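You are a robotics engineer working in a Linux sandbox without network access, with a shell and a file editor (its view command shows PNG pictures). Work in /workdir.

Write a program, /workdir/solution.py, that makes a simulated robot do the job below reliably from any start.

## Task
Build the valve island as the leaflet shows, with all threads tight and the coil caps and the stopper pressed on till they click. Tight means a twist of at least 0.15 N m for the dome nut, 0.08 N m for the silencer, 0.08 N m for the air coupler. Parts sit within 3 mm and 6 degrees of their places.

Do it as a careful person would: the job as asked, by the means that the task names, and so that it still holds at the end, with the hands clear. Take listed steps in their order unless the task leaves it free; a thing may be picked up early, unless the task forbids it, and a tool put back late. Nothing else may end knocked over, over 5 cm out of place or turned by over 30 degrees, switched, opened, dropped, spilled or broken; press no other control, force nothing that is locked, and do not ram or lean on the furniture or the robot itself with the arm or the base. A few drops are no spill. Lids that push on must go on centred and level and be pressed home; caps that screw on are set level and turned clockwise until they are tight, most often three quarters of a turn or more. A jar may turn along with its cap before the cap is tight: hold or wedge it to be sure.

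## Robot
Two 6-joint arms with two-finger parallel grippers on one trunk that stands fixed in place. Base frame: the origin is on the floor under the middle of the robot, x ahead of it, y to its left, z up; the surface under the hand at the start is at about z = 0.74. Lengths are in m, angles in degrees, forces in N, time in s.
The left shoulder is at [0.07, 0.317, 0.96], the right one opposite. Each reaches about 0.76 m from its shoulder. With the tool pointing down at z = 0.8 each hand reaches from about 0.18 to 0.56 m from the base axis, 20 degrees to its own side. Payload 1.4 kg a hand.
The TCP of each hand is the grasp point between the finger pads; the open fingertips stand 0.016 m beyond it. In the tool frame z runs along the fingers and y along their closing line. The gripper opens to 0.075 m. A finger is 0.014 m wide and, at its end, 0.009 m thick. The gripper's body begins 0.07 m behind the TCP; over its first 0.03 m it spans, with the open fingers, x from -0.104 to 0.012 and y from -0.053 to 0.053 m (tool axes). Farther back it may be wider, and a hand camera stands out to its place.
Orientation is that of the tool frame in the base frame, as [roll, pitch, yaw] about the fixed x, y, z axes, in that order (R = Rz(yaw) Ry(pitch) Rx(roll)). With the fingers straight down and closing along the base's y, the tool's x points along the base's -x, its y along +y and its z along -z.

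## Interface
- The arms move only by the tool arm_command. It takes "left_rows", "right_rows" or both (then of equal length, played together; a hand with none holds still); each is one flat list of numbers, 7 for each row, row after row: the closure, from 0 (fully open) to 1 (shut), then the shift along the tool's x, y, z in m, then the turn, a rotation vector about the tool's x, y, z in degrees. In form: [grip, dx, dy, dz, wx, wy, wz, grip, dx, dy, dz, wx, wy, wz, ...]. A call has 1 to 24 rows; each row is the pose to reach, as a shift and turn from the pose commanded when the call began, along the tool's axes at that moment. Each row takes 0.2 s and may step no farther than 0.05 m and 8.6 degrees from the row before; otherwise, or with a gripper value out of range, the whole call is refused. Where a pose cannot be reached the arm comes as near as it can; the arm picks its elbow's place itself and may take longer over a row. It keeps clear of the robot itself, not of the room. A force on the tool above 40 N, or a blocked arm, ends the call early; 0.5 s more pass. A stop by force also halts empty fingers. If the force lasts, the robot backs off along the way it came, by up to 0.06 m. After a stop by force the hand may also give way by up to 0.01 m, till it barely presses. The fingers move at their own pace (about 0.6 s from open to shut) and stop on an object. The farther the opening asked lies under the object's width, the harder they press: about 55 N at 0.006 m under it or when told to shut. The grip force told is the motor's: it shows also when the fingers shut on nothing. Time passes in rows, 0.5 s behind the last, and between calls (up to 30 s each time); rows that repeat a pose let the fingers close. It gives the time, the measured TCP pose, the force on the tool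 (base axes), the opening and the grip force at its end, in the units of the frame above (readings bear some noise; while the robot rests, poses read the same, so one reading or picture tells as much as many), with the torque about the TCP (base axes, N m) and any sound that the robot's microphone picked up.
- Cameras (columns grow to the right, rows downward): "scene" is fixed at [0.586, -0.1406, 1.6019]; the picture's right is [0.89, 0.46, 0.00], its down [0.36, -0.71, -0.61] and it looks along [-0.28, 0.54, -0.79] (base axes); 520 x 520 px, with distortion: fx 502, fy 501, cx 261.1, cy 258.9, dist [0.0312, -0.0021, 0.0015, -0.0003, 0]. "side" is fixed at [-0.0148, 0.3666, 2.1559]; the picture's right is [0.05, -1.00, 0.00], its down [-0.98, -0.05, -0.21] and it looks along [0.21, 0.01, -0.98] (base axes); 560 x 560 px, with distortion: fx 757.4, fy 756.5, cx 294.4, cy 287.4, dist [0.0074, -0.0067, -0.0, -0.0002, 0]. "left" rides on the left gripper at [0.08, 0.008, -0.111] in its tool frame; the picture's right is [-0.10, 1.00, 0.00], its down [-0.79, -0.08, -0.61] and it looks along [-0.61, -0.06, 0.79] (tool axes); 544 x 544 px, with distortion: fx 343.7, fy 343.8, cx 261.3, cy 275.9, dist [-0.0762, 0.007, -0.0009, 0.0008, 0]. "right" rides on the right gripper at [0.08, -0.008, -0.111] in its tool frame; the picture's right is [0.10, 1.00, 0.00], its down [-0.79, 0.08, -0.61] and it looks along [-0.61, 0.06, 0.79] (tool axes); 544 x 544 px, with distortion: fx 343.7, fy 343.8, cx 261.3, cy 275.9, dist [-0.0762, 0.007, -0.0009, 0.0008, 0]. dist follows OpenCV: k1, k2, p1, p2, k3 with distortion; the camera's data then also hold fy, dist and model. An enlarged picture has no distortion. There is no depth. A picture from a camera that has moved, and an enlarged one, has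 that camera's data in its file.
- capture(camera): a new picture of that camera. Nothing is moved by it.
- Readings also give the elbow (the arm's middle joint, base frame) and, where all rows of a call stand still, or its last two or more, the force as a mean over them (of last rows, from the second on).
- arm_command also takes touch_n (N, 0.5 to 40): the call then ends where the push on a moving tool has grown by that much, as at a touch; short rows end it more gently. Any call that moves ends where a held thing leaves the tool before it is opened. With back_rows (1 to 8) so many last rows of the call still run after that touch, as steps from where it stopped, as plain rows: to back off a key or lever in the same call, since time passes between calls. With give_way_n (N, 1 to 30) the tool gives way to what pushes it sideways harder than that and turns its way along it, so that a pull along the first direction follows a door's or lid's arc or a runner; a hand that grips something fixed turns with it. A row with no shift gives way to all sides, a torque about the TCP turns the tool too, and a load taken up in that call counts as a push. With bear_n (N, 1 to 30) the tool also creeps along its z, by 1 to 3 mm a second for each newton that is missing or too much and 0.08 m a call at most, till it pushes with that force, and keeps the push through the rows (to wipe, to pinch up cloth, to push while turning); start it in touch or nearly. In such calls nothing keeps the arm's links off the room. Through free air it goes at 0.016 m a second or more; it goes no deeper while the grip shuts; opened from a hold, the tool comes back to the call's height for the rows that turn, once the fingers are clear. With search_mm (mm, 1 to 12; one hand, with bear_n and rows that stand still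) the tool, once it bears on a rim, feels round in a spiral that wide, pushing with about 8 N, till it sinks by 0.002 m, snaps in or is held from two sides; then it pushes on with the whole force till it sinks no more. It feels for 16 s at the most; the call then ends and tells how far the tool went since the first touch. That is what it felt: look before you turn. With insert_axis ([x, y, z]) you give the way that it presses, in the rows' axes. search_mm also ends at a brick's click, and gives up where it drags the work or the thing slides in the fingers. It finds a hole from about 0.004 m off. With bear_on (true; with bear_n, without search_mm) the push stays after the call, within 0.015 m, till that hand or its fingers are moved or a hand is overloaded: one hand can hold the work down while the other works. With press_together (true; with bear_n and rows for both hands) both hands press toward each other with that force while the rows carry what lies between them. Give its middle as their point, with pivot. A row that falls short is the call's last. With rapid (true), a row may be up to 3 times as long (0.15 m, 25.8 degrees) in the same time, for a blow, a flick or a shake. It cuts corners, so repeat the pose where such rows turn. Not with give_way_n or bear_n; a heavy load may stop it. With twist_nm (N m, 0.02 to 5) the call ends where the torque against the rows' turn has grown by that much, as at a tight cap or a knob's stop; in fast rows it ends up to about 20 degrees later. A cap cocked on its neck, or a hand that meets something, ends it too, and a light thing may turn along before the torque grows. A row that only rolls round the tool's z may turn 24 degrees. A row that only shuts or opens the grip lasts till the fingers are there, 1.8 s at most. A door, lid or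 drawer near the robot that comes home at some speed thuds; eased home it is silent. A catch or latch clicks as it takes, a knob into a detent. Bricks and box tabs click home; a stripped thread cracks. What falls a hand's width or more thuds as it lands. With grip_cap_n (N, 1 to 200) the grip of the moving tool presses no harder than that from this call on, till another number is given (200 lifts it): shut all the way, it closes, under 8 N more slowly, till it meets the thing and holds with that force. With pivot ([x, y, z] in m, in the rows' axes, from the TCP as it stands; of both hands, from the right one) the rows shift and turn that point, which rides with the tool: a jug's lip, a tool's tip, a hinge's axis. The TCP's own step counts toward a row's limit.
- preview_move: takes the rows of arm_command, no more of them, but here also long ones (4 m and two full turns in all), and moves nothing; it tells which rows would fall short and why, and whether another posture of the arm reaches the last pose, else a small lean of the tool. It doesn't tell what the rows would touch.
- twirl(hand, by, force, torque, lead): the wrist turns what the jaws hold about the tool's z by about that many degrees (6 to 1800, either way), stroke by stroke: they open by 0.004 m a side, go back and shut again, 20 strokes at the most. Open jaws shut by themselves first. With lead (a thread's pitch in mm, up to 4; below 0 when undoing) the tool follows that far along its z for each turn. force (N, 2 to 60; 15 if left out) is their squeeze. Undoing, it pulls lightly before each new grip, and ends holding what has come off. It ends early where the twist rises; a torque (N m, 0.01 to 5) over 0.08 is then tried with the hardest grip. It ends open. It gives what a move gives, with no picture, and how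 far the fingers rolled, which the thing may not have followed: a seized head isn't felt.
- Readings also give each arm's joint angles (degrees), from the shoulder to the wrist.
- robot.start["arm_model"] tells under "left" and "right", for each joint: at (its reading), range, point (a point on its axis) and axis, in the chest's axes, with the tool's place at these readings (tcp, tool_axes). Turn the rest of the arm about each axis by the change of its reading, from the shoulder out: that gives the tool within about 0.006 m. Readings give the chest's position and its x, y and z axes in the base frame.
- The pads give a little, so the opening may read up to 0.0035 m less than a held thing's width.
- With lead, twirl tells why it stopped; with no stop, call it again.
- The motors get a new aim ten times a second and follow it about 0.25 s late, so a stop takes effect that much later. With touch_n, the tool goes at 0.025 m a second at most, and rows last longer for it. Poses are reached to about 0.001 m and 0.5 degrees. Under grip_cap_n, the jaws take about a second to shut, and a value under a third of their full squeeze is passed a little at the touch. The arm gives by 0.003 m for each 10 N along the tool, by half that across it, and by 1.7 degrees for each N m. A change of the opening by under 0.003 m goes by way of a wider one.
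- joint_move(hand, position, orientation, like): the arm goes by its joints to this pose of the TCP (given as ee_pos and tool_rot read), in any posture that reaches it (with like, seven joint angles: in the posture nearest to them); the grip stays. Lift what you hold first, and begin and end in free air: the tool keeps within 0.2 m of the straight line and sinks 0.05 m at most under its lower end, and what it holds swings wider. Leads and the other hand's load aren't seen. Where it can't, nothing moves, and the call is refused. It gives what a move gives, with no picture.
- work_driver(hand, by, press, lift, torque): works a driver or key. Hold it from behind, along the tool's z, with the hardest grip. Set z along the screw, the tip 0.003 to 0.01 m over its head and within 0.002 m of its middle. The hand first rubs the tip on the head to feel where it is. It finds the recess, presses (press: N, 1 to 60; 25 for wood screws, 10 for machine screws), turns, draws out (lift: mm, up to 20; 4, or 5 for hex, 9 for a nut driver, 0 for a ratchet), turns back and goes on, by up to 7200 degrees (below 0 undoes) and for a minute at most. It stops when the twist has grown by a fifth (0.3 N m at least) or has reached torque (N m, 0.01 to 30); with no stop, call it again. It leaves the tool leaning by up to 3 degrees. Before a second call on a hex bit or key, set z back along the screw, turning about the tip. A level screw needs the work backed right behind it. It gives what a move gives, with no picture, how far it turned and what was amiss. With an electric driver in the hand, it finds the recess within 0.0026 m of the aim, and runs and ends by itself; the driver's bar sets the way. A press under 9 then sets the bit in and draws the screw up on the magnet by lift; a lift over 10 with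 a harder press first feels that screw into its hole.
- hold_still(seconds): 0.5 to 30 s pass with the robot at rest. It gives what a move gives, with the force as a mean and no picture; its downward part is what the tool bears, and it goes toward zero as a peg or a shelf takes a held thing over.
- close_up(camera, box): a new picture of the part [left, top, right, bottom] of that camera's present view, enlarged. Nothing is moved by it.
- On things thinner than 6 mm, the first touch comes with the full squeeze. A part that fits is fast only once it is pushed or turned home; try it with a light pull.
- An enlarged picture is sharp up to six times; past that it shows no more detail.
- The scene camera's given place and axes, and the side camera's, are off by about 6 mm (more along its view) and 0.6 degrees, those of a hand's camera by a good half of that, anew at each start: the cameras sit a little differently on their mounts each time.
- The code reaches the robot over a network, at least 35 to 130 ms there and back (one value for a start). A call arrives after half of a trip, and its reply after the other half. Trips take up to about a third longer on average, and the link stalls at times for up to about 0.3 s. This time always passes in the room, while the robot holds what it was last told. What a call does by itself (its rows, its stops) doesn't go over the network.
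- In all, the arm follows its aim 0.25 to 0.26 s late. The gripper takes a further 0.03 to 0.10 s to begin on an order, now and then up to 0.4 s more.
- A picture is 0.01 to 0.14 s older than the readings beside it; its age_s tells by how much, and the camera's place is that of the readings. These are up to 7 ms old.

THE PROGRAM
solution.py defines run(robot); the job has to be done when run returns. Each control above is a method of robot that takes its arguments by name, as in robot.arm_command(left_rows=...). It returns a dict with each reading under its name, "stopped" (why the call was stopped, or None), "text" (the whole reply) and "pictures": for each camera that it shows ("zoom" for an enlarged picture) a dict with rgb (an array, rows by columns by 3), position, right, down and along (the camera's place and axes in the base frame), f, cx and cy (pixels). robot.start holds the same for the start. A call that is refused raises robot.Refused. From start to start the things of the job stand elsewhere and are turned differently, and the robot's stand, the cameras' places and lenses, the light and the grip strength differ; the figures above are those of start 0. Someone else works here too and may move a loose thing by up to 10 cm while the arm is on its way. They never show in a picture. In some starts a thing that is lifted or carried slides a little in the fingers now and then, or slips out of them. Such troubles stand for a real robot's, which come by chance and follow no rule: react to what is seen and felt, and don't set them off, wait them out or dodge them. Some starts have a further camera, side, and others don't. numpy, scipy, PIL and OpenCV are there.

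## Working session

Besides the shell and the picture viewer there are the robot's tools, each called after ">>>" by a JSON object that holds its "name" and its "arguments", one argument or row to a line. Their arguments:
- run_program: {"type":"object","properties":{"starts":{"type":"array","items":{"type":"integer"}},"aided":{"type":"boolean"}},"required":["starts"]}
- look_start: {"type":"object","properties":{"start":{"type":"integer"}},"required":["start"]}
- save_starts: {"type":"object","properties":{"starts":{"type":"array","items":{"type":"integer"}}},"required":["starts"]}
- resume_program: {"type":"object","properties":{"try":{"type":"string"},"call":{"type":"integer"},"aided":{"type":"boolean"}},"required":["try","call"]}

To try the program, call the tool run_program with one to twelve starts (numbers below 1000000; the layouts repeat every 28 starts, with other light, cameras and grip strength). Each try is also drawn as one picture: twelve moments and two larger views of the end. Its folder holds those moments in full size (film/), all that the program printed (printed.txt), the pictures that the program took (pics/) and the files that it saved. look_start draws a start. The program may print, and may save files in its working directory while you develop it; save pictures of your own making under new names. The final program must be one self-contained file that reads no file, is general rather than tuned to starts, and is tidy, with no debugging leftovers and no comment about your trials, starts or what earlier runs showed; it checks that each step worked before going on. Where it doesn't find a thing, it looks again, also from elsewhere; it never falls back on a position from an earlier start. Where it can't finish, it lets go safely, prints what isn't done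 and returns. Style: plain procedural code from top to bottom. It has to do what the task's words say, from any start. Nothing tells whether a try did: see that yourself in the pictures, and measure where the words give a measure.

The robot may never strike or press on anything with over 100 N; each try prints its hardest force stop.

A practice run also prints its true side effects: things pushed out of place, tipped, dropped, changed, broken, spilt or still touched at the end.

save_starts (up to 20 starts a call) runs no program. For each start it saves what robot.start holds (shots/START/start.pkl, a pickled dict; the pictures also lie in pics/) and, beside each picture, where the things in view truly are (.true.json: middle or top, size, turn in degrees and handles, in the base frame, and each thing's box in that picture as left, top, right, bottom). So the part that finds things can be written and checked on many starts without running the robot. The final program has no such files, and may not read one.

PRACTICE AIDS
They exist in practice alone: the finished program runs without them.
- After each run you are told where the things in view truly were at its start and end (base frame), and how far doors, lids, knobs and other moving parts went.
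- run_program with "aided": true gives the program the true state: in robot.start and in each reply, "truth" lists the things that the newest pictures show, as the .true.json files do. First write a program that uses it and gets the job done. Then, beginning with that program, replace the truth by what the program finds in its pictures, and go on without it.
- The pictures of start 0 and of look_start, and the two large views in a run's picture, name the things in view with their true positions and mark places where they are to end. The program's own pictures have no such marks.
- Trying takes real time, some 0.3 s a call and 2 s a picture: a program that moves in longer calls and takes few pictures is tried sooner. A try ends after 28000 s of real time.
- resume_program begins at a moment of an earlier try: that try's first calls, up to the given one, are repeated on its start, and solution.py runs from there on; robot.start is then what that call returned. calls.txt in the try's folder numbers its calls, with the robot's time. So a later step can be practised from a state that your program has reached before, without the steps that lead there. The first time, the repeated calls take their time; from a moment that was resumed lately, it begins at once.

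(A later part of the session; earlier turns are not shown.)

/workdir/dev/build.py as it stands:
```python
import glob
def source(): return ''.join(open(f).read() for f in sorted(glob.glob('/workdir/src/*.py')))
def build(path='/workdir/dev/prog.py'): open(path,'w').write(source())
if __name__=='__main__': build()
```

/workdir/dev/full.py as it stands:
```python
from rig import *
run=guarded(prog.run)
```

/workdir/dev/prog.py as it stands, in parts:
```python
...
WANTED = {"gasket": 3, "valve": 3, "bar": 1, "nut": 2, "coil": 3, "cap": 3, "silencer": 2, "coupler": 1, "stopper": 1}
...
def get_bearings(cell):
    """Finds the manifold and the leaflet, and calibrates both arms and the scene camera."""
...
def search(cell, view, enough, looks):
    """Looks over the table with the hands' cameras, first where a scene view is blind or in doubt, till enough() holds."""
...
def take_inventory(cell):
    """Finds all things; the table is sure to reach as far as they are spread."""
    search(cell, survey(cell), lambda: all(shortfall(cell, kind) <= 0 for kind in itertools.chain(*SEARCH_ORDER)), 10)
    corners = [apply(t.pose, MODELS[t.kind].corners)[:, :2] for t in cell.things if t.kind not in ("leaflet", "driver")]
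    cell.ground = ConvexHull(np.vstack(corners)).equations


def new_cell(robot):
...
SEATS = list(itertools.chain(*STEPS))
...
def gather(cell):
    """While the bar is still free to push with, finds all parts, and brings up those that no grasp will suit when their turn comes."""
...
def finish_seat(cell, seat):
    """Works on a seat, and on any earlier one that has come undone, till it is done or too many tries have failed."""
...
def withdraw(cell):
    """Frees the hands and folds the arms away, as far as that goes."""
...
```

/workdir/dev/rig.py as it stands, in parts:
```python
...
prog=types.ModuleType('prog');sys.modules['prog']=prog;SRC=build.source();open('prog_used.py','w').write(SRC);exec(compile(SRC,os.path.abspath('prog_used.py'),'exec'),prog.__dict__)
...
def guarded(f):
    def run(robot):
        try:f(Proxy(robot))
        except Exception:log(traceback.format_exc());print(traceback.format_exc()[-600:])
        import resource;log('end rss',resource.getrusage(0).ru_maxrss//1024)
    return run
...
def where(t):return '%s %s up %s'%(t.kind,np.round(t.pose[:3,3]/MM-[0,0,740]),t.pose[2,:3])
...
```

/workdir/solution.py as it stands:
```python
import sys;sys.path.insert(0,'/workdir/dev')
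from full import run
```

```bash
cd /workdir; cat > dev/part.py <<'E'
from rig import *
def main(robot):
    cell=prog.new_cell(robot)
    try:
        prog.get_bearings(cell);prog.take_inventory(cell)
        for seat in SEATS[:7]:
            if seat is SEATS[0] or seat.kind=='bar':prog.gather(cell)
            prog.finish_seat(cell,seat)
    except (RuntimeError,robot.Refused) as e:print('gave up',e)
    prog.withdraw(cell);print('loose:',[where(t) for t in cell.things if t.kind in WANTED and t.seat is None and t.kind in('coil','cap','stopper')])
run=guarded(main)
E
printf "import sys;sys.path.insert(0,'/workdir/dev')\nfrom part import run\n" > solution.py
```

```text
(no output)
```

>>> {"name": "run_program", "arguments": {
  "starts": [180,173,174,178]
}}

```text
start 180: the program ran to its end; ended at 565 s after 299 calls; force stops 0; side effects: none; picture: runs/039_start180/film.png
truly, at the start (base frame, m): valve manifold middle [0.305, -0.2, 0.776], turned -90.0 degrees; valve gasket middle [0.429, 0.119, 0.741], turned -148.0 degrees; air valve middle [0.374, 0.235, 0.764], turned -156.0 degrees; solenoid coil middle [0.266, -0.398, 0.753], turned -94.0 degrees; valve gasket middle [0.589, -0.117, 0.741], turned 73.0 degrees; air valve middle [0.272, 0.181, 0.764], turned 8.0 degrees; solenoid coil middle [0.6, -0.415, 0.753], turned -96.0 degrees; valve gasket middle [0.206, -0.198, 0.741], turned 102.0 degrees; air valve middle [0.504, -0.026, 0.764], turned 101.0 degrees; solenoid coil middle [0.219, -0.27, 0.753], turned 58.0 degrees; clamp bar middle [0.429, -0.158, 0.757], turned 82.0 degrees; coil cap middle [0.384, -0.103, 0.747], turned 173.0 degrees; coil cap middle [0.508, -0.345, 0.747], turned -6.0 degrees; coil cap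 middle [0.228, -0.485, 0.747], turned -17.0 degrees; dome nut middle [0.292, -0.476, 0.746], turned 2.0 degrees; dome nut middle [0.471, -0.347, 0.746], turned 166.0 degrees
truly, at the end (base frame, m): valve manifold middle [0.305, -0.2, 0.776], turned -90.0 degrees; valve gasket middle [0.293, -0.154, 0.765], turned 90.0 degrees; air valve middle [0.306, -0.2, 0.791], turned -90.0 degrees; solenoid coil middle [0.266, -0.398, 0.753], turned -94.0 degrees; valve gasket middle [0.293, -0.2, 0.765], turned 89.0 degrees; air valve middle [0.306, -0.154, 0.791], turned -90.0 degrees; solenoid coil middle [0.6, -0.415, 0.753], turned -96.0 degrees; valve gasket middle [0.293, -0.246, 0.765], turned -90.0 degrees; air valve middle [0.306, -0.246, 0.791], turned -90.0 degrees; solenoid coil middle [0.219, -0.27, 0.753], turned 58.0 degrees; clamp bar middle [0.293, -0.2, 0.801], turned 90.0 degrees; coil cap middle [0.371, -0.13, 0.747], turned 174.0 degrees; coil cap middle [0.508, -0.345, 0.747], turned -6.0 degrees; coil cap middle [0.228, -0.485, 0.747], turned -17.0 degrees; dome nut middle [0.292, -0.476, 0.746], turned 2.0 degrees; dome nut middle [0.471, -0.347, 0.746], turned 166.0 degrees
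gasket: the gasket is not in the fingers as it was
loose: ['coil [ 257. -398.   -0.] up [-0.  0.  1.]', 'coil [ 590. -416.   -0.] up [-0. -0.  1.]', 'cap [ 505. -346.   -0.] up [0. 0. 1.]', 'cap [ 225. -484.   -0.] up [0. 0. 1.]', 'stopper [ 351. -438.   -0.] up [0. 0. 1.]', 'coil [ 222. -274.    0.] up [0. 0. 1.]', 'cap [ 383. -104.   -0.] up [-0.  0.  1.]']

start 173: the program ran to its end; ended at 460 s after 257 calls; force stops 0; side effects: none; picture: runs/039_start173/film.png
truly, at the start (base frame, m): valve manifold middle [0.428, 0.067, 0.776], turned -135.0 degrees; valve gasket middle [0.415, 0.181, 0.741], turned -68.0 degrees; air valve middle [0.718, 0.366, 0.764], turned 152.0 degrees; solenoid coil middle [0.406, -0.099, 0.753], turned -47.0 degrees; valve gasket middle [0.629, 0.369, 0.741], turned -42.0 degrees; air valve middle [0.7, 0.217, 0.764], turned -59.0 degrees; solenoid coil middle [0.321, -0.228, 0.753], turned -122.0 degrees; valve gasket middle [0.325, 0.087, 0.741], turned -111.0 degrees; air valve middle [0.558, 0.29, 0.764], turned -74.0 degrees; solenoid coil middle [0.169, -0.196, 0.753], turned -122.0 degrees; clamp bar middle [0.517, -0.133, 0.76], turned 135.0 degrees; coil cap middle [0.395, 0.158, 0.748], turned -73.0 degrees; coil cap middle [0.438, -0.03, 0.747], turned -116.0 degrees; coil cap middle [0.287, 0.045, 0.747], turned 46.0 degrees; dome nut middle [0.339, -0.124, 0.746], turned 12.0 degrees; dome nut middle [0.572, -0.188, 0.746], turned 122.0 degrees
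truly, at the end (base frame, m): valve manifold middle [0.428, 0.067, 0.776], turned -135.0 degrees; valve gasket middle [0.42, 0.076, 0.765], turned -135.0 degrees; air valve middle [0.396, 0.034, 0.791], turned -135.0 degrees; solenoid coil middle [0.406, -0.099, 0.753], turned -47.0 degrees; valve gasket middle [0.387, 0.044, 0.765], turned -135.0 degrees; air valve middle [0.429, 0.067, 0.791], turned -135.0 degrees; solenoid coil middle [0.321, -0.228, 0.753], turned -122.0 degrees; valve gasket middle [0.452, 0.109, 0.765], turned -135.0 degrees; air valve middle [0.461, 0.099, 0.791], turned -135.0 degrees; solenoid coil middle [0.169, -0.196, 0.753], turned -122.0 degrees; clamp bar middle [0.419, 0.076, 0.801], turned 45.0 degrees; coil cap middle [0.39, 0.157, 0.749], turned -16.0 degrees; coil cap middle [0.438, -0.03, 0.747], turned -116.0 degrees; coil cap middle [0.287, 0.045, 0.747], turned 46.0 degrees; dome nut middle [0.339, -0.124, 0.746], turned 12.0 degrees; dome nut middle [0.572, -0.188, 0.746], turned 122.0 degrees
loose: ['coil [ 403. -102.   -0.] up [0. 0. 1.]', 'stopper [249. -55.  -0.] up [ 0. -0.  1.]', 'coil [ 317. -224.   -0.] up [0. 0. 1.]', 'cap [439. -29.  -0.] up [-0. -0.  1.]', 'coil [ 165. -192.   -0.] up [ 0. -0.  1.]', 'cap [288.  46.  -0.] up [-0. -0.  1.]', 'cap [396. 157.  -0.] up [-0.  0.  1.]']

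start 174: the program ran to its end; ended at 1645 s after 602 calls; force stops 0; side effects: vi coupler on the floor; picture: runs/039_start174/film.png
truly, at the start (base frame, m): valve manifold middle [0.412, 0.027, 0.776], turned -133.0 degrees; valve gasket middle [0.709, 0.2, 0.741], turned 37.0 degrees; air valve middle [0.75, 0.128, 0.764], turned 148.0 degrees; solenoid coil middle [0.154, -0.128, 0.753], turned 145.0 degrees; valve gasket middle [0.577, 0.299, 0.741], turned 142.0 degrees; air valve middle [0.639, 0.083, 0.764], turned -95.0 degrees; solenoid coil middle [0.203, -0.066, 0.753], turned -61.0 degrees; valve gasket middle [0.577, 0.134, 0.741], turned -132.0 degrees; air valve middle [0.696, -0.017, 0.764], turned 152.0 degrees; solenoid coil middle [0.314, 0.061, 0.753], turned 157.0 degrees; clamp bar middle [0.404, -0.176, 0.744], turned 40.0 degrees; coil cap middle [0.3, -0.211, 0.747], turned 158.0 degrees; coil cap middle [0.197, -0.273, 0.747], turned -145.0 degrees; coil cap middle [0.417, -0.104, 0.747], turned -63.0 degrees; dome nut middle [0.364, 0.122, 0.746], turned 156.0 degrees; dome nut middle [0.279, -0.093, 0.746], turned -136.0 degrees
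truly, at the end (base frame, m): valve manifold middle [0.412, 0.027, 0.776], turned -133.0 degrees; valve gasket middle [0.372, 0.002, 0.765], turned -133.0 degrees; air valve middle [0.444, 0.06, 0.791], turned -133.0 degrees; solenoid coil middle [0.189, -0.213, 0.753], turned 113.0 degrees; valve gasket middle [0.435, 0.069, 0.765], turned -134.0 degrees; air valve middle [0.381, -0.007, 0.791], turned -133.0 degrees; solenoid coil middle [0.203, -0.066, 0.753], turned -61.0 degrees; valve gasket middle [0.403, 0.036, 0.765], turned -134.0 degrees; air valve middle [0.413, 0.027, 0.791], turned -133.0 degrees; solenoid coil middle [0.314, 0.061, 0.753], turned 157.0 degrees; clamp bar middle [0.403, 0.035, 0.801], turned -133.0 degrees; coil cap middle [0.301, -0.212, 0.747], turned 158.0 degrees; coil cap middle [0.197, -0.273, 0.747], turned -145.0 degrees; coil cap middle [0.417, -0.104, 0.747], turned -63.0 degrees; dome nut middle [0.364, 0.122, 0.746], turned 156.0 degrees; dome nut middle [0.279, -0.093, 0.746], turned -136.0 degrees
gathering: stopped in row 9 (right hand): the held thing left the tool; the commanded pose is now the measured one
valve: stopped in row 21 (left hand): the held thing left the tool; the commanded pose is now the measured one
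loose: ['cap [ 418. -104.   -0.] up [ 0. -0.  1.]', 'stopper [737.  52.  -0.] up [ 0. -0.  1.]', 'coil [318.  68.  -0.] up [-0.  0.  1.]', 'coil [199. -68.  -0.] up [0. 0. 1.]', 'cap [ 198. -274.   -0.] up [-0. -0.  1.]', 'cap [ 301. -212.   -0.] up [ 0. -0.  1.]', 'coil [ 195. -211.   -0.] up [-0.  0.  1.]']

start 178: the program ran to its end; ended at 1274 s after 632 calls; force stops 0; side effects: none; picture: runs/039_start178/film.png
truly, at the start (base frame, m): valve manifold middle [0.4, -0.066, 0.776], turned -47.0 degrees; valve gasket middle [0.173, 0.045, 0.741], turned 177.0 degrees; air valve middle [0.524, 0.251, 0.764], turned -88.0 degrees; solenoid coil middle [0.524, -0.216, 0.753], turned 70.0 degrees; valve gasket middle [0.435, 0.281, 0.741], turned -26.0 degrees; air valve middle [0.345, 0.293, 0.764], turned -57.0 degrees; solenoid coil middle [0.608, -0.361, 0.753], turned -174.0 degrees; valve gasket middle [0.212, 0.048, 0.741], turned 131.0 degrees; air valve middle [0.359, 0.155, 0.764], turned 81.0 degrees; solenoid coil middle [0.407, -0.191, 0.753], turned 56.0 degrees; clamp bar middle [0.668, -0.133, 0.744], turned -56.0 degrees; coil cap middle [0.658, -0.232, 0.747], turned -45.0 degrees; coil cap middle [0.691, -0.136, 0.749], turned -51.0 degrees; coil cap middle [0.481, -0.253, 0.747], turned -53.0 degrees; dome nut middle [0.332, -0.107, 0.746], turned -50.0 degrees; dome nut middle [0.523, 0.17, 0.746], turned 143.0 degrees
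truly, at the end (base frame, m): valve manifold middle [0.4, -0.066, 0.776], turned -47.0 degrees; valve gasket middle [0.422, -0.107, 0.765], turned -47.0 degrees; air valve middle [0.432, -0.099, 0.791], turned -47.0 degrees; solenoid coil middle [0.524, -0.216, 0.753], turned 70.0 degrees; valve gasket middle [0.36, -0.04, 0.765], turned -47.0 degrees; air valve middle [0.401, -0.065, 0.791], turned -47.0 degrees; solenoid coil middle [0.608, -0.361, 0.753], turned -174.0 degrees; valve gasket middle [0.391, -0.074, 0.765], turned 133.0 degrees; air valve middle [0.369, -0.031, 0.791], turned -47.0 degrees; solenoid coil middle [0.407, -0.191, 0.753], turned 56.0 degrees; clamp bar middle [0.7, -0.118, 0.744], turned -58.0 degrees; coil cap middle [0.658, -0.232, 0.747], turned -45.0 degrees; coil cap middle [0.36, 0.096, 0.749], turned 35.0 degrees; coil cap middle [0.481, -0.253, 0.747], turned -53.0 degrees; dome nut middle [0.332, -0.107, 0.746], turned -50.0 degrees; dome nut middle [0.523, 0.17, 0.746], turned 143.0 degrees
gathering: the cap is not in the fingers as it was
gathering: the cap is not in the fingers as it was
gathering: the cap is not in the fingers as it was
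gathering: the cap is not in the fingers as it was
gathering: the cap is not in the fingers as it was
gathering: the cap is not in the fingers as it was
gathering: the cap is not in the fingers as it was
gathering: the cap is not in the fingers as it was
gathering: the cap is not in the fingers as it was
gathering: the cap is not in the fingers as it was
gathering: the cap is not in the fingers as it was
gathering: the cap is not in the fingers as it was
gathering: the cap is not in the fingers as it was
gasket: the gasket is not in the fingers as it was
bar: no grasp is open on a bar
bar: the fingers missed the bar
bar: the fingers missed the bar
bar: no grasp is open on a bar
bar: no grasp is open on a bar
bar: no grasp is open on a bar
bar: no grasp is open on a bar
bar: no grasp is open on a bar
bar: no grasp is open on a bar
bar: no grasp is open on a bar
bar: no grasp is open on a bar
bar: no grasp is open on a bar
bar: no grasp is open on a bar
gave up the bar could not be fitted
loose: ['coil [ 532. -219.   -0.] up [0. 0. 1.]', 'cap [ 483. -254.   -0.] up [-0.  0.  1.]', 'coil [ 415. -196.   -0.] up [-0.  0.  1.]', 'coil [ 611. -355.   -0.] up [ 0. -0.  1.]', 'cap [ 660. -232.   -0.] up [-0.  0.  1.]', 'stopper [548. -98.  -0.] up [-0.  0.  1.]', 'cap [361.  97.  -0.] up [0. 0. 1.]']
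```

```bash
cd /workdir; python dev/sm.py 039 | cut -c1-700; grep -n "coupler\|thud\|WORK near\|WORK push\|plan push\|no push\|SWEEP\|PUSHED\| take \|release\|MISHAP" runs/039_start174/log.txt | cut -c1-200 | head -90
```

```text
039_start173 t=460/496/103  open93 gas gas gas val val(r11) val(r10) bar(r11) 
039_start174 t=1645/1699/746  open96 gas(!95 stopped in row 9 (right hand): the held thing <sweep,travel> !95 stopped in row 9 (right hand): the held thing <sweep,travel> s..) gas gas(r14 394  thud, thud, thud) val(r11) val(r12 !461 stopped in row 21 (left hand): the held thing <arrive,travel> s) val(r7) bar(s s.. e2) 
039_start178 t=1274/1229/372  open95 gas(!77 the cap is not in the fingers as it was<relay,take> !82 the cap is not in the fingers as it was<put_aside,lower_onto> !86 the cap is not in the fingers as it was<put_aside,lower_onto> !90 the cap is not in the fingers as it was<put_aside,lower_onto> !94 the cap is not in the fingers as it was<put_aside,lower_onto> !98 the cap is not in the fingers as it was<put_aside,lower_onto> !102 the cap is not in the fingers as it was<put_aside,lower_onto> !106 the cap is not in the fingers as it was<put_aside,lower_onto> !110 the cap is not in the fingers as it was<put_aside,lower_onto> !114 the cap is not in the fingers as it was<put_aside,lower_onto> !118 
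039_start180 t=565/579/129  open92 gas(e2) gas gas(r15 !119 the gasket is not in the fingers as it was<fetch,take> s) val(e2) val(r5) val(r6) bar(e2) 
37:[57 96/124/43] WORK near coil [ 158. -123.   -0.] up [-0.  0.  1.]
38:[57 96/135/48] WORK push coil [ 158. -123.   -0.] up [-0.  0.  1.]
41:[61 132/165/64] plan push right cost 26.0 [ 40. -97.   0.] bar x-20 pick 30.0
42:[61 132/200/96]  take bar left gcost 9.3
52:[72 187/224/99] release cost 3.9 [ 256. -154.] lean 0 up 1.0
57:[78 204/235/100] PUSHED True ['coil [318.  68.  -0.] up [-0.  0.  1.]', 'coil [199. -68.  -0.] up [0. 0. 1.]', 'coil [ 155. -122.   -0.] up [0. 0. 1.]']
58:[78 204/240/105] WORK near coil [ 155. -122.   -0.] up [0. 0. 1.]
59:[78 204/244/109] WORK push coil [ 155. -122.   -0.] up [0. 0. 1.]
62:[82 219/260/117] plan push right cost 21.2 [ 40. -97.   0.] bar x-20 pick 1.0
63:[82 219/260/117]  take bar right gcost 4.9
74:[94 253/277/119] SWEEP cost 15.5 [ 40. -97.   0.] tilt 23 slope 23
76:[95 256/279/119] MISHAP RuntimeError('stopped in row 9 (right hand): the held thing left the tool; the commanded pose is now the measured one') in ['sweep', 'travel', 'drive']
77:[95 256/279/119] MISHAP RuntimeError('stopped in row 9 (right hand): the held thing left the tool; the commanded pose is now the measured one') in ['push_part', 'sweep', 'travel', 'drive']
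81:[107 263/304/132] WORK near coil [ 154. -129.   -0.] up [0.   0.01 1.  ]
82:[107 263/311/138] WORK push coil [ 154. -129.   -0.] up [0.   0.01 1.  ]
85:[111 292/336/151] plan push right cost 23.6 [ 45. -78.   0.] bar x-45 pick 30.0
86:[111 292/359/171]  take bar right gcost 1.2
95:[119 335/376/172] release cost 28.8 [ 256. -154.] lean 90 up 0.0
100:[124 344/382/173] PUSHED True ['coil [318.  68.  -0.] up [-0.  0.  1.]', 'coil [199. -68.  -0.] up [0. 0. 1.]', 'coil [ 154. -123.   -0.] up [0.   0.01 1.  ]']
101:[124 344/388/179] WORK near coil [ 154. -123.   -0.] up [0.   0.01 1.  ]
102:[124 344/393/184] WORK push coil [ 154. -123.   -0.] up [0.   0.01 1.  ]
106:[129 368/417/195] plan push left cost 31.4 [ 40. -97.   0.] bar x-70 pick 30.0
107:[129 368/432/210]  take bar right gcost 3.6
119:[141 422/453/211] release cost 29.0 [ 256. -154.] lean 90 up 0.0
124:[147 437/462/212] PUSHED True ['coil [318.  68.  -0.] up [-0.  0.  1.]', 'coil [199. -68.  -0.] up [0. 0. 1.]', 'coil [ 154. -127.   -0.] up [0.   0.01 1.  ]']
125:[147 437/468/218] WORK near coil [ 154. -127.   -0.] up [0.   0.01 1.  ]
126:[147 437/474/223] WORK push coil [ 154. -127.   -0.] up [0.   0.01 1.  ]
130:[152 461/495/235] plan push left cost 30.8 [ 34. -83.   0.] bar x-70 pick 30.0
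131:[152 461/517/253]  take bar left gcost 2.3
141:[161 504/535/255] release cost 13.2 [490. 203.] lean 55 up 1.0
146:[167 516/543/256] PUSHED True ['coil [318.  68.  -0.] up [-0.  0.  1.]', 'coil [199. -68.  -0.] up [0. 0. 1.]', 'coil [ 154. -129.   -0.] up [0.01 0.01 1.  ]']
147:[167 516/550/263] WORK near coil [ 154. -129.   -0.] up [0.01 0.01 1.  ]
148:[167 516/556/268] WORK push coil [ 154. -129.   -0.] up [0.01 0.01 1.  ]
151:[170 533/577/282] plan push left cost 20.4 [ 45. -78.   0.] bar x-70 pick 0.4
152:[170 533/577/282]  take bar left gcost 6.9
156:[173 552/593/291] PUSHED True ['coil [318.  68.  -0.] up [-0.  0.  1.]', 'coil [199. -68.  -0.] up [0. 0. 1.]', 'coil [ 153. -128.   -0.] up [0.01 0.01 1.  ]']
159:[183 565/615/303] WORK near coil [ 153. -128.   -0.] up [0.01 0.01 1.  ]
160:[183 565/620/308] WORK push coil [ 153. -128.   -0.] up [0.01 0.01 1.  ]
163:[187 593/644/322] plan push right cost 25.4 [ 34. -83.   0.] bar x-45 pick 30.0
164:[187 593/655/333]  take bar left gcost 3.0
174:[198 638/674/334] release cost 31.0 [ 256. -154.] lean 90 up 0.0
179:[204 650/681/335] PUSHED True ['coil [318.  68.  -0.] up [-0.  0.  1.]', 'coil [199. -68.  -0.] up [0. 0. 1.]', 'coil [ 153. -122.   -0.] up [0.   0.02 1.  ]']
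180:[204 650/688/342] WORK near coil [ 153. -122.   -0.] up [0.   0.02 1.  ]
181:[204 650/694/347] WORK push coil [ 153. -122.   -0.] up [0.   0.02 1.  ]
185:[210 681/716/359] plan push right cost 24.1 [ 40. -97.   0.] bar x-45 pick 30.0
186:[210 681/733/375]  take bar right gcost 4.5
195:[218 721/749/376] release cost 12.2 [ 256. -154.] lean 55 up 1.0
200:[223 730/756/377] PUSHED True ['coil [318.  68.  -0.] up [-0.  0.  1.]', 'coil [199. -68.  -0.] up [0. 0. 1.]', 'coil [ 152. -121.   -0.] up [0.   0.02 1.  ]']
201:[223 730/763/385] WORK near coil [ 152. -121.   -0.] up [0.   0.02 1.  ]
202:[223 730/769/390] WORK push coil [ 152. -121.   -0.] up [0.   0.02 1.  ]
205:[227 749/787/400] plan push right cost 20.7 [ 34. -83.   0.] bar x-45 pick 2.8
206:[227 749/787/400]  take bar right gcost 5.5
210:[231 767/799/403] PUSHED True ['coil [318.  68.  -0.] up [-0.  0.  1.]', 'coil [199. -68.  -0.] up [0. 0. 1.]', 'coil [ 153. -124.   -0.] up [0.01 0.02 1.  ]']
211:[231 767/805/409] WORK near coil [ 153. -124.   -0.] up [0.01 0.02 1.  ]
212:[231 767/810/414] WORK push coil [ 153. -124.   -0.] up [0.01 0.02 1.  ]
215:[234 787/825/422] plan push right cost 28.3 [ 34. -83.   0.] bar x-70 pick 30.0
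216:[234 787/843/440]  take bar right gcost 6.8
225:[242 826/862/441] release cost 30.1 [ 256. -154.] lean 90 up 0.0
230:[248 840/879/441] PUSHED True ['coil [318.  68.  -0.] up [-0.  0.  1.]', 'coil [199. -68.  -0.] up [0. 0. 1.]', 'coil [ 153. -123.   -0.] up [0.01 0.02 1.  ]']
231:[248 840/886/449] WORK near coil [ 153. -123.   -0.] up [0.01 0.02 1.  ]
232:[248 840/891/454] WORK push coil [ 153. -123.   -0.] up [0.01 0.02 1.  ]
235:[252 862/910/464] plan push right cost 29.0 [ 34. -83.   0.] bar x-45 pick 30.0
236:[252 862/931/484]  take bar right gcost 1.9
245:[260 903/949/485] release cost 30.1 [ 256. -154.] lean 90 up 0.0
250:[265 912/955/486] PUSHED True ['coil [318.  68.  -0.] up [-0.  0.  1.]', 'coil [199. -68.  -0.] up [0. 0. 1.]', 'coil [ 153. -123.   -0.] up [0.01 0.01 1.  ]']
251:[265 912/961/492] WORK near coil [ 153. -123.   -0.] up [0.01 0.01 1.  ]
252:[265 912/965/496] WORK push coil [ 153. -123.   -0.] up [0.01 0.01 1.  ]
255:[268 926/982/507] plan push right cost 28.5 [ 34. -83.   0.] bar x-70 pick 30.0
256:[268 926/999/524]  take bar right gcost 4.1
265:[276 965/1016/525] release cost 18.5 [ 256. -154.] lean 55 up 1.0
270:[282 978/1024/526] PUSHED True ['coil [318.  68.  -0.] up [-0.  0.  1.]', 'coil [199. -68.  -0.] up [0. 0. 1.]', 'coil [ 152. -124.   -0.] up [0.01 0.01 1.  ]']
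271:[282 978/1031/533] WORK near coil [ 152. -124.   -0.] up [0.01 0.01 1.  ]
272:[282 978/1037/538] WORK push coil [ 152. -124.   -0.] up [0.01 0.01 1.  ]
275:[285 997/1056/550] plan push right cost 23.5 [ 38. -65.   0.] bar x-45 pick 6.2
276:[285 997/1093/586]  take bar left gcost 5.9
286:[296 1053/1120/591] release cost 11.9 [ 256. -154.] lean 0 up 1.0
291:[301 1063/1127/592] PUSHED True ['coil [318.  68.  -0.] up [-0.  0.  1.]', 'coil [199. -68.  -0.] up [0. 0. 1.]', 'coil [ 152. -124.   -0.] up [0.01 0.01 1.  ]']
292:[301 1063/1132/597] WORK near coil [ 152. -124.   -0.] up [0.01 0.01 1.  ]
293:[301 1063/1136/600] WORK push coil [ 152. -124.   -0.] up [0.01 0.01 1.  ]
297:[307 1089/1156/609] plan push right cost 22.9 [ 40. -97.   0.] bar x-70 pick 3.6
298:[307 1089/1156/609]  take bar right gcost 5.8
307:[316 1112/1169/611] SWEEP cost 13.5 [ 40. -97.   0.] tilt 27 slope 28
312:[321 1132/1185/614] release cost 4.1 [ 256. -154.] lean 0 up 1.0
319:[336 1145/1206/620] PUSHED True ['coil [318.  68.  -0.] up [-0.  0.  1.]', 'coil [199. -68.  -0.] up [0. 0. 1.]', 'coil [ 195. -211.   -0.] up [-0.  0.  1.]']
322:[336 1145/1206/621]  take gasket left gcost 0.8
354:[358 1184/1241/627]  take gasket left gcost 2.7
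386:[379 1215/1274/634]  take gasket left gcost 5.0
396:[388 1232/1286/635] release cost 6.6 [490. 203.] lean 8 up 1.0
403:[393 1242/1293/636]  take gasket left gcost 0.0
404:[394 1248/1295/636]   HEARD  thud, thud, thud
```

```bash
cd /workdir; awk '/WORK near cap/{f=1} f{print}' runs/039_start178/log.txt | cut -c1-200 | head -48; grep -n "WORK near\|WORK push\|plan push\|no push\|SWEEP\|PUSHED\| take bar\|plan bar\|bar \[" runs/039_start178/log.txt | cut -c1-200 | head -40
```

```text
[56 95/122/39] WORK near cap [ 695. -143.    9.] up [-0.  1.  0.]
[56 95/129/42]  take cap right gcost 5.2
[57 121/136/42]   drive right 22  err [ 3.76  8.69 -0.93] dq [ 0.92  1.03 -1.8   0.97 -0.12 -0.55] F [-1.8  0.5  0.3] Mz -0.06 w 36.9 z 150.3 
[58 124/137/42]   drive right 13  err [ 4.46 -6.06 16.8 ] dq [-0.57 -2.24  1.4  -0.66 -0.03  0.25] F [ 0.1 -0.2  0.6] Mz 0.03 w 36.9 z 75.6 
[59 124/140/44]   measure 19 cap OK q 0.74 sup 42 strain 1.3 moved [ 1.46 -0.84 -3.37] [  0.64 -11.54   0.08]
[60 128/141/44]   drive right 8  err [ 0.29 -0.79  0.68] dq [-0.02  0.03 -0.27  0.3  -0.24 -0.03] F [ 0.2 -0.2  0.7] Mz -0.01 w 36.9 z 58.7 
[61 128/144/46]   measure 20 cap OK q 0.63 sup 51 strain 4.6 moved [ 2.72  1.89 -0.29] [ 2.84 26.94 -0.92]
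[62 133/146/46]   drive right 10  err [-3.5   0.15 -4.36] dq [ 0.   -0.71  2.22 -0.88  0.26  0.25] F [-0.1 -0.2 -0.2] Mz 0.07 w 28.3 z 53.9 
[63 133/149/48]   measure 21 cap OK q 0.50 sup 32 strain 7.1 moved [ 6.64 -0.61 -3.46] [  6.76 -15.07   1.69]
[63 133/157/54] WORK near cap [ 692. -152.   10.] up [-0.    0.98 -0.18]
[63 133/159/56]  take cap right gcost 7.2
[64 146/163/57]   drive right 10  err [ -8.71  -2.52 -16.36] dq [-0.    0.39  1.97 -0.38 -0.27 -0.06] F [-2.5 -1.1  0.1] Mz 0.03 w 24.9 z 39.8 
[65 146/165/58]   measure 22 cap OK q 0.60 sup 44 strain 2.3 moved [-3.67  0.64  3.7 ] [-2.36 -9.8   1.42]
[66 150/166/58]   drive right 9  err [4.52 0.94 6.92] dq [ 0.04  0.4  -1.97  0.74 -0.15  0.15] F [-3.4 -1.1  1.2] Mz 0.01 w 37.2 z 63.9 
[67 150/170/59]   measure 23 cap OK q 0.61 sup 39 strain 1.9 moved [-0.91  2.31  0.51] [ 4.36 -2.39  0.3 ]
[68 154/171/59]   drive right 9  err [2.56 0.35 1.16] dq [-0.05  0.13 -0.16 -0.61  0.11  0.25] F [ 4.6  2.3 -0.3] Mz 0.00 w 37.2 z 63.4 
[69 156/172/60]   drive right 7  err [3.86 2.28 8.57] dq [ 0.12 -0.22 -1.05  0.34 -0.12 -0.17] F [ 1.1 -0.3  0.9] Mz -0.06 w 37.2 z 43.5 
[70 156/173/60]   measure 24 cap FAIL q 0.54 sup 35 strain -1.0 moved [0. 0. 0.] [0. 0. 0.]
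[71 158/174/60]   drive right 6  err [3.3  0.56 6.51] dq [-0.09 -0.12 -0.97  0.47  0.19 -0.11] F [-1.9 -0.8  1.4] Mz 0.02 w 37.2 z 29.6 
[72 160/174/60]   drive right 5  err [4.18 1.44 6.73] dq [-0.02 -0.08 -0.91  0.05  0.15 -0.  ] F [-1.1 -0.7  1.1] Mz -0.02 w 37.2 z 30.0 
[73 161/175/60]   drive right 5  err [2.2  0.29 2.03] dq [-0.02  0.02 -0.21 -0.37 -0.05  0.  ] F [-0.8 -0.1  0.9] Mz -0.01 w 37.2 z 25.2 
[74 163/176/60]   drive right 4  err [-0.47  0.85 -0.92] dq [ 0.08 -0.07  0.4  -0.4   0.03 -0.  ] F [ 0.1  0.1 -0.1] Mz -0.02 w 37.2 z 22.3 
[75 164/176/60]   shut cap from 37.2 to 16.7 (13.0) site in tool [-0.18 -0.7   9.97]
[76 165/178/60]   drive right 4  err [ 0.43  0.56 -1.12] dq [ 0.04  0.17 -0.01 -0.27  0.07  0.26] F [ 0.   0.5 -0.7] Mz 0.04 w 16.7 z 55.7 
[77 165/179/60]   measure 25 cap FAIL q 0.37 sup 21 strain -1.0 moved [0. 0. 0.] [0. 0. 0.]
[77 165/180/61]   measure 26 cap FAIL q 0.37 sup 22 strain -1.0 moved [0. 0. 0.] [0. 0. 0.]
[77 165/181/62]   measure 27 cap FAIL q 0.38 sup 33 strain -1.0 moved [0. 0. 0.] [0. 0. 0.]
[77 165/181/62] MISHAP RuntimeError('the cap is not in the fingers as it was') in ['relay', 'take', 'find_in_hand']
[77 165/181/62] RECOVER
[79 170/184/62]   drive right 4  err [-0.72 -1.17 -3.76] dq [-0.15  0.09  0.54 -0.37  0.34  0.22] F [ 0.1 -0.1 -2.1] Mz 0.00 w 16.7 z 85.9 
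[79 170/184/62] release cost 27.6 [373.  90.] lean 90 up 0.0
[81 176/188/62]   drive right 25  err [ 0.59 -0.08  0.32] dq [ 0.07 -0.67  1.22 -1.1  -0.38  0.  ] F [0.7 0.5 1.5] Mz -0.01 w 16.7 z 41.0 
[82 176/192/64]   measure 28 cap FAIL q 0.39 sup 37 strain -1.0 moved [0. 0. 0.] [0. 0. 0.]
[82 176/193/65]   measure 29 cap FAIL q 0.39 sup 43 strain -1.0 moved [0. 0. 0.] [0. 0. 0.]
[82 176/195/66]   measure 30 cap FAIL q 0.38 sup 37 strain -1.0 moved [0. 0. 0.] [0. 0. 0.]
[82 176/195/66] MISHAP RuntimeError('the cap is not in the fingers as it was') in ['free_hands', 'put_aside', 'lower_onto', 'find_in_hand']
[82 176/195/66] RECOVER
[84 182/198/66]   drive right 4  err [1.77 1.54 0.52] dq [-0.02  0.55 -1.18  0.5  -0.06  0.12] F [-0.2  0.1 -0.4] Mz -0.03 w 16.7 z 75.2 
[84 182/198/66] release cost 26.8 [373.  90.] lean 90 up 0.0
[85 184/199/66]   drive right 7  err [-0.14 -0.89  0.95] dq [-0.02 -0.28  0.32 -0.01 -0.08  0.  ] F [-0.4 -0.3  0.8] Mz 0.03 w 16.7 z 41.5 
[86 184/201/67]   measure 31 cap FAIL q 0.40 sup 37 strain -1.0 moved [0. 0. 0.] [0. 0. 0.]
[86 184/202/68]   measure 32 cap FAIL q 0.40 sup 39 strain -1.0 moved [0. 0. 0.] [0. 0. 0.]
[86 184/203/69]   measure 33 cap FAIL q 0.42 sup 13 strain -1.0 moved [0. 0. 0.] [0. 0. 0.]
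[86 184/203/69] MISHAP RuntimeError('the cap is not in the fingers as it was') in ['free_hands', 'put_aside', 'lower_onto', 'find_in_hand']
[86 184/203/69] RECOVER
[88 189/207/69]   drive right 4  err [ 0.31 -0.18 -0.92] dq [-0.02 -0.14  0.47 -0.46 -0.06  0.02] F [-0.4 -0.2  0.2] Mz 0.00 w 16.7 z 74.7 
[88 189/207/69] release cost 26.8 [373.  90.] lean 90 up 0.0
[89 191/209/69]   drive right 7  err [-0.65 -0.53 -2.34] dq [-0.02  0.12  0.32 -0.31  0.12 -0.1 ] F [ 1.3 -0.1  0.8] Mz -0.03 w 16.7 z 38.2 
37:[56 95/122/39] WORK near cap [ 695. -143.    9.] up [-0.  1.  0.]
46:[63 133/157/54] WORK near cap [ 692. -152.   10.] up [-0.    0.98 -0.18]
324:[250 514/555/176] STOCK 2 None gone ['cap [388.  77.  14.] up [-0.67  0.74 -0.02]'] new ['gasket [ 600. -149.   -0.] up [-0. -0.  1.]', 'stopper [548. -98.  -0.] up [-0.  0.  1.]', 'cap [361.  97.
510:[377 720/758/209] WORK bar [  0. -12.]
511:[377 720/761/212] plan bar left cost 19.1 w 16 tilt 49 relay askew 11 bar [ 668. -136.   -0.] up [-0. -0.  1.]
512:[377 720/761/212]  take bar left gcost 11.7
519:[384 748/773/213] WORK bar [  0. -12.]
520:[384 748/777/216] plan bar right cost 21.8 w 16 tilt 47 relay askew 24 bar [ 682. -143.   -0.] up [0. 0. 1.]
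521:[384 748/777/216]  take bar right gcost 14.7
528:[391 772/790/218] WORK bar [  0. -12.]
530:[391 772/793/221] WORK push bar [ 675. -137.   -3.] up [ 0.   -0.04  1.  ]
533:[394 780/801/223] no push
534:[394 780/801/223] PUSHED False ['bar [ 671. -135.   -4.] up [-0.05 -0.06  1.  ]']
538:[403 787/813/228] STOCK 4 None gone [] new ['bar [ 668. -136.   -0.] up [-0. -0.  1.]'] missing {}
539:[403 787/813/228] WORK bar [  0. -12.]
540:[403 787/817/231] plan bar left cost 21.9 w 16 tilt 48 relay askew 12 bar [ 668. -136.   -0.] up [-0. -0.  1.]
541:[403 787/817/231]  take bar left gcost 14.7
545:[407 806/825/232] WORK bar [  0. -12.]
546:[407 806/829/235] plan bar right cost 24.7 w 16 tilt 46 relay askew 21 bar [ 679. -141.   -0.] up [-0.  0.  1.]
547:[407 806/831/237] WORK push bar [ 679. -141.   -0.] up [-0.  0.  1.]
551:[412 826/841/239] no push
552:[412 826/841/239] PUSHED False ['bar [ 671. -136.   -0.] up [-0. -0.  1.]']
553:[412 826/841/239]  take bar right gcost 17.6
567:[433 851/865/245] STOCK 5 None gone [] new ['bar [ 683. -126.   -0.] up [-0. -0.  1.]'] missing {}
568:[433 851/865/245] WORK bar [  0. -12.]
569:[433 851/868/248] plan bar left cost 28.9 w 16 tilt 51 relay askew 16 bar [ 683. -126.   -0.] up [-0. -0.  1.]
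570:[433 851/869/250] WORK push bar [ 683. -126.   -0.] up [-0. -0.  1.]
573:[437 868/878/251] no push
574:[437 868/878/251] PUSHED False ['bar [ 687. -127.   -0.] up [-0. -0.  1.]']
575:[437 868/878/251]  take bar left gcost 21.3
580:[443 887/887/252] WORK bar [  0. -12.]
581:[443 887/890/254] plan bar left cost 30.0 w 16 tilt 51 relay askew 19 bar [ 691. -129.   -0.] up [-0.01 -0.    1.  ]
582:[443 887/891/256] WORK push bar [ 691. -129.   -0.] up [-0.01 -0.    1.  ]
586:[449 908/902/257] no push
587:[449 908/902/257] PUSHED False ['bar [ 687. -128.   -0.] up [-0.01 -0.    1.  ]']
588:[449 908/902/257]  take bar left gcost 22.5
605:[475 951/933/263] STOCK 6 None gone [] new ['bar [ 701. -120.   -0.] up [-0. -0.  1.]'] missing {}
606:[475 951/933/263] WORK bar [  0. -12.]
608:[475 951/937/267] WORK push bar [ 701. -120.   -0.] up [-0. -0.  1.]
611:[479 966/945/268] no push
```

```bash
cd /workdir; sed -n 395,412p runs/039_start174/log.txt | cut -c1-200; grep -n "coupler" runs/039_start174/log.txt | cut -c1-300 | head; sed -n 510,566p runs/039_start178/log.txt | cut -c1-200; cat > dev/t2.py <<'E'
import cv2,glob,numpy as np,sys,re
fs=sorted(glob.glob('/workdir/runs/039_start178/m/*.jpg'))
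pick=[f for f in fs if re.search(r'/0(20|22|24|27)_cap',f)]+[f for f in fs if 'bar' in f][:8]
ims=[]
for f in pick:
    im=cv2.resize(cv2.imread(f),(400,400));cv2.putText(im,f.split('/')[-1][:3],(4,20),0,.7,(0,255,255),2);ims.append(im)
cv2.imwrite('/workdir/dev/top.png',np.vstack([np.hstack(ims[k:k+4]) for k in (0,4,8)]))
E
python dev/t2.py
```

```text
[388 1232/1286/635]   measure 109 gasket OK q 0.84 sup 65 strain 2.1 moved [ 0.03 -0.75 -0.87] [ 0.95  0.22 -0.06]
[388 1232/1286/635] release cost 6.6 [490. 203.] lean 8 up 1.0
[389 1237/1289/636]   drive left 17  err [-6.93 -0.12 -8.61] dq [-0.09  0.93  0.47  0.25  0.27 -0.11] F [-0.7 -0.3  0.8] Mz 0.04 w 23.6 z 32.5 
[390 1237/1290/636]   measure 110 gasket OK q 0.77 sup 136 strain 0.4 moved [ 0.09 -0.08  0.13] [-0.28  0.04  0.26]
[391 1240/1291/636]   drive left 5  err [-4.62 -0.37 -4.44] dq [-0.02  0.64 -0.    0.64 -0.   -0.17] F [0.1 0.2 1.5] Mz -0.02 w 23.6 z 15.5 
[393 1242/1293/636]   drive left 4  err [-2.62  0.23 -4.3 ] dq [ 0.14  0.81 -0.24  0.52 -0.27 -0.25] F [-0.5 -0.3 -1. ] Mz 0.03 w 34.0 z 36.3 
[393 1242/1293/636] WORK gasket [ 46. -12.]
[393 1242/1293/636] plan gasket left cost 4.7 w 48 tilt 0  gasket [485. 203.   0.] up [0. 0. 1.]
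[393 1242/1293/636]  take gasket left gcost 0.0
[394 1248/1295/636]   HEARD  thud, thud, thud
[394 1248/1295/636]   drive left 23  err [-1.99 -3.43 -1.04] dq [-0.36  0.61 -0.79  0.91 -0.31  0.27] F [0.4 0.4 0. ] Mz 0.01 w 60.4 z 49.9 
[395 1248/1297/637]   measure 111 gasket OK q 0.86 sup 156 strain 0.7 moved [ 0.1  -0.57 -0.48] [0.08 0.04 1.94]
[396 1250/1298/637]   drive left 6  err [-1.7   0.53 -1.57] dq [ 0.11  0.14  0.19  0.06 -0.18  0.14] F [ 0.7 -0.1  0.3] Mz -0.03 w 60.4 z 26.4 
[397 1250/1299/637]   measure 112 gasket OK q 0.75 sup 380 strain 2.9 moved [-1.08 -0.2  -0.77] [ 0.05  0.13 -0.03]
[398 1252/1300/637]   drive left 5  err [ 0.62 -0.72  3.07] dq [-0.05 -0.25 -0.29  0.44 -0.09 -0.05] F [ 1.  -0.4  5.1] Mz -0.03 w 60.0 z 15.9 
[399 1253/1301/637]   shut gasket from 60.0 to 47.6 (48.0) site in tool [ 0.59  0.78 14.51]
[400 1255/1302/637]   drive left 4  err [ 2.71 -1.04  3.2 ] dq [-0.06 -0.32 -0.27 -0.11 -0.04 -0.07] F [ 0.8 -1.3 -0.9] Mz 0.01 w 48.0 z 53.6 
[401 1255/1303/637]   measure 113 gasket OK q 0.81 sup 227 strain 1.0 moved [ 0.25  0.1  -0.47] [-0.13  0.02 -0.08]
501:[474 1377/1433/672] STOCK 7 None gone ['coupler [436. 212.  -0.] up [-0. -0.  1.]'] new ['valve [485. 190.  -0.] up [ 0. -0.  1.]'] missing {'coupler': 1}
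583:[540 1472/1533/690] STOCK 8 None gone [] new [] missing {'coupler': 1}
585:[542 1483/1540/692] STOCK 9 left gone [] new [] missing {'coupler': 1}
587:[544 1487/1544/694] STOCK 10 left gone [] new [] missing {'coupler': 1}
589:[546 1491/1549/696] STOCK 11 left gone [] new [] missing {'coupler': 1}
591:[548 1496/1557/701] STOCK 12 left gone [] new [] missing {'coupler': 1}
593:[550 1504/1562/702] STOCK 13 left gone [] new [] missing {'coupler': 1}
595:[552 1509/1567/704] STOCK 14 left gone [] new [] missing {'coupler': 1}
597:[554 1514/1571/705] STOCK 15 left gone [] new [] missing {'coupler': 1}
599:[556 1520/1579/711] STOCK 16 left gone [] new [] missing {'coupler': 1}
[377 720/758/209] WORK bar [  0. -12.]
[377 720/761/212] plan bar left cost 19.1 w 16 tilt 49 relay askew 11 bar [ 668. -136.   -0.] up [-0. -0.  1.]
[377 720/761/212]  take bar left gcost 11.7
[378 734/765/212]   drive right 22  err [-1.07 -3.65  8.52] dq [-0.2  0.5 -2.4  1.3  0.1  0.2] F [-0.7  0.5 -1.8] Mz 0.05 w 25.4 z 278.1 T
[380 742/768/212]   drive left 33  err [-6.88 -4.95  6.04] dq [-0.62 -1.3   1.07  0.1  -0.39  0.1 ] F [-3.9  1.1 -0.5] Mz 0.04 w 42.4 z 186.1 
[381 744/769/212]   drive left 9  err [ 5.93  3.69 -0.74] dq [ 0.48  1.74 -3.37  1.66  0.23 -0.01] F [-0.5  0.6  1. ] Mz 0.03 w 42.4 z 50.5 
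[382 744/771/212]   measure 192 bar OK q 0.88 sup 164 strain 8.9 moved [-8.46 -5.42 -2.67] [ 0.23 -0.43  0.58]
[383 748/772/212]   drive left 10  err [-0.13 -1.11  1.13] dq [-0.05 -1.    1.94 -1.24 -0.13  0.07] F [ 2.3 -2.  -0.8] Mz 0.04 w 42.4 z 51.3 
[384 748/773/213]   measure 193 bar OK q 0.88 sup 177 strain 1.8 moved [-4.18 -3.09  0.37] [ 0.02 -0.11  0.31]
[384 748/773/213] WORK bar [  0. -12.]
[384 748/777/216] plan bar right cost 21.8 w 16 tilt 47 relay askew 24 bar [ 682. -143.   -0.] up [0. 0. 1.]
[384 748/777/216]  take bar right gcost 14.7
[386 760/782/216]   drive left 38  err [ 1.14  0.68 -4.27] dq [-0.3  0.3  0.7 -0.7  0.2  0.6] F [-0.1  2.   0.4] Mz 0.02 w 42.4 z 266.0 
[388 768/785/216]   drive right 34  err [3.33 3.81 7.46] dq [ 0.05  0.03 -1.53  0.72  0.65 -0.1 ] F [-0.9 -0.6  0.8] Mz 0.02 w 42.6 z 60.6 
[389 768/786/216]   measure 194 bar OK q 0.85 sup 223 strain 9.0 moved [ 3.29  5.84 -4.31] [ 0.35 -0.02 -0.81]
[389 768/787/217]   measure 195 bar OK q 0.88 sup 234 strain 6.0 moved [ 0.55 -0.    0.17] [-1.32  1.25 -0.81]
[390 772/788/217]   drive right 8  err [ 0.33 -0.91 -0.81] dq [-0.03  0.25 -0.33  0.19 -0.24 -0.05] F [-1.3  0.3  1.4] Mz 0.02 w 48.3 z 51.0 
[391 772/790/218]   measure 196 bar OK q 0.87 sup 252 strain 2.3 moved [ 0.97 -0.4  -3.75] [-0.9  -1.4   1.04]
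[391 772/790/218] WORK bar [  0. -12.]
[391 772/792/220] no plan 
[391 772/793/221] WORK push bar [ 675. -137.   -3.] up [ 0.   -0.04  1.  ]
[392 780/797/221]   drive right 16  err [-0.57 -0.75 -7.39] dq [ 0.02  0.86 -0.22  0.03 -0.39 -0.11] F [1.4 0.4 0.6] Mz -0.02 w 75.1 z 102.3 
[394 780/799/222]   measure 197 bar OK q 0.85 sup 260 strain 2.0 moved [ 3.59  2.27 -0.82] [-0.96  3.09 -1.08]
[394 780/801/223] no push
[394 780/801/223] PUSHED False ['bar [ 671. -135.   -4.] up [-0.05 -0.06  1.  ]']
[394 780/801/223] MISHAP RuntimeError('no grasp is open on a bar') in ['fetch']
[394 780/801/223] RECOVER
[395 787/804/223]   drive right 23  err [ 0.2  -1.2  -0.08] dq [ 0.  -0.3  0.3 -0.6 -0.  -0.4] F [ 0.3 -1.   1.1] Mz 0.01 w 75.1 z 269.6 
[403 787/813/228] STOCK 4 None gone [] new ['bar [ 668. -136.   -0.] up [-0. -0.  1.]'] missing {}
[403 787/813/228] WORK bar [  0. -12.]
[403 787/817/231] plan bar left cost 21.9 w 16 tilt 48 relay askew 12 bar [ 668. -136.   -0.] up [-0. -0.  1.]
[403 787/817/231]  take bar left gcost 14.7
[405 803/822/231]   drive left 33  err [-3.   -1.94 -1.26] dq [-0.21  0.18 -0.32  0.68 -0.37 -0.1 ] F [-2.7  2.3 -0.4] Mz 0.02 w 39.5 z 161.7 
[406 806/823/231]   drive left 11  err [0.51 0.71 1.42] dq [ 0.07  0.2  -0.78  0.7   0.04  0.02] F [-0.4 -0.7  1.7] Mz -0.01 w 39.5 z 52.7 
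[407 806/825/232]   measure 198 bar OK q 0.88 sup 173 strain 9.7 moved [-9.49 -6.56 -1.7 ] [ 0.2  -0.33  0.74]
[407 806/825/232] WORK bar [  0. -12.]
[407 806/829/235] plan bar right cost 24.7 w 16 tilt 46 relay askew 21 bar [ 679. -141.   -0.] up [-0.  0.  1.]
[407 806/831/237] WORK push bar [ 679. -141.   -0.] up [-0.  0.  1.]
[409 821/836/237]   drive left 36  err [ 1.24  2.36 -0.84] dq [-0.1  0.   0.2 -0.7  0.   1.3] F [ 0.3  1.6 -0.1] Mz 0.03 w 39.5 z 269.8 
[410 826/838/237]   drive right 24  err [-1.3   0.74 -1.13] dq [ 0.22  0.    0.05  0.25 -0.44 -0.06] F [-3.9 -0.6 -1.6] Mz 0.01 w 75.1 z 182.8 
[412 826/840/238]   measure 199 bar OK q 0.82 sup 263 strain 6.3 moved [ 9.49  4.82 -1.29] [-0.15  0.1  -0.26]
[412 826/841/239] no push
[412 826/841/239] PUSHED False ['bar [ 671. -136.   -0.] up [-0. -0.  1.]']
[412 826/841/239]  take bar right gcost 17.6
[413 830/842/239]   drive right 4  err [-0.96  0.15 -2.82] dq [ 0.02  0.44 -0.29  0.31  0.08  0.22] F [-4.2 -1.9 -0.8] Mz -0.02 w 45.9 z 134.2 
[414 833/844/239]   drive right 12  err [0.41 0.15 1.13] dq [-0.09  0.01 -0.33  0.23  0.38  0.23] F [-1.8 -1.7  0. ] Mz 0.03 w 45.9 z 53.5 
[415 833/845/239]   measure 200 bar OK q 0.87 sup 254 strain 6.2 moved [ 4.82  2.07 -3.1 ] [-0.1   0.01 -0.71]
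[416 835/846/239]   drive right 7  err [ 0.11 -0.5  -0.68] dq [-0.09  0.5  -0.99  0.75  0.16  0.09] F [-2.  -2.3  0.5] Mz 0.03 w 45.9 z 29.0 
[417 835/847/240]   measure 201 bar OK q 0.84 sup 192 strain 0.6 moved [-0.58  0.05 -0.52] [-0.21 -0.03  0.02]
[418 838/849/240]   drive right 5  err [ 1.71 -0.04  7.47] dq [ 0.15 -0.02 -1.43  1.27 -0.88  0.11] F [-5.7 -1.7  2.3] Mz -0.01 w 46.0 z 22.6 
[419 839/849/240]   drive right 4  err [ 3.59  1.28 -0.91] dq [ 0.11  1.16 -1.8   0.05 -0.58  0.02] F [ 3.6  1.8 -1.2] Mz 0.03 w 45.8 z 26.7 
[420 841/850/240]   drive right 5  err [-0.48  0.59  7.34] dq [ 0.05 -1.09  0.54  0.5   0.03 -0.19] F [-2.2  0.   1.1] Mz 0.02 w 45.8 z 22.1 
[421 842/851/240]   shut bar from 45.8 to 0.1 (16.0) site in tool [ 5.86 -1.13 19.15]
[421 842/851/240] MISHAP RuntimeError('the fingers missed the bar') in ['fetch', 'take', 'shut_on']
[421 842/851/240] RECOVER
[423 844/852/240]   drive right 4  err [-2.89 -0.32  0.34] dq [ 0.05 -0.09 -0.24  1.17  0.13 -0.22] F [ 1.2  0.9 -0.6] Mz -0.05 w 10.0 z 59.1 
[425 851/855/240]   drive right 28  err [-2.18 -6.07  4.82] dq [ 0.1  1.2 -2.2  0.7 -0.8 -0.3] F [ 0.  -1.4  0.6] Mz 0.01 w 10.0 z 274.4 
```

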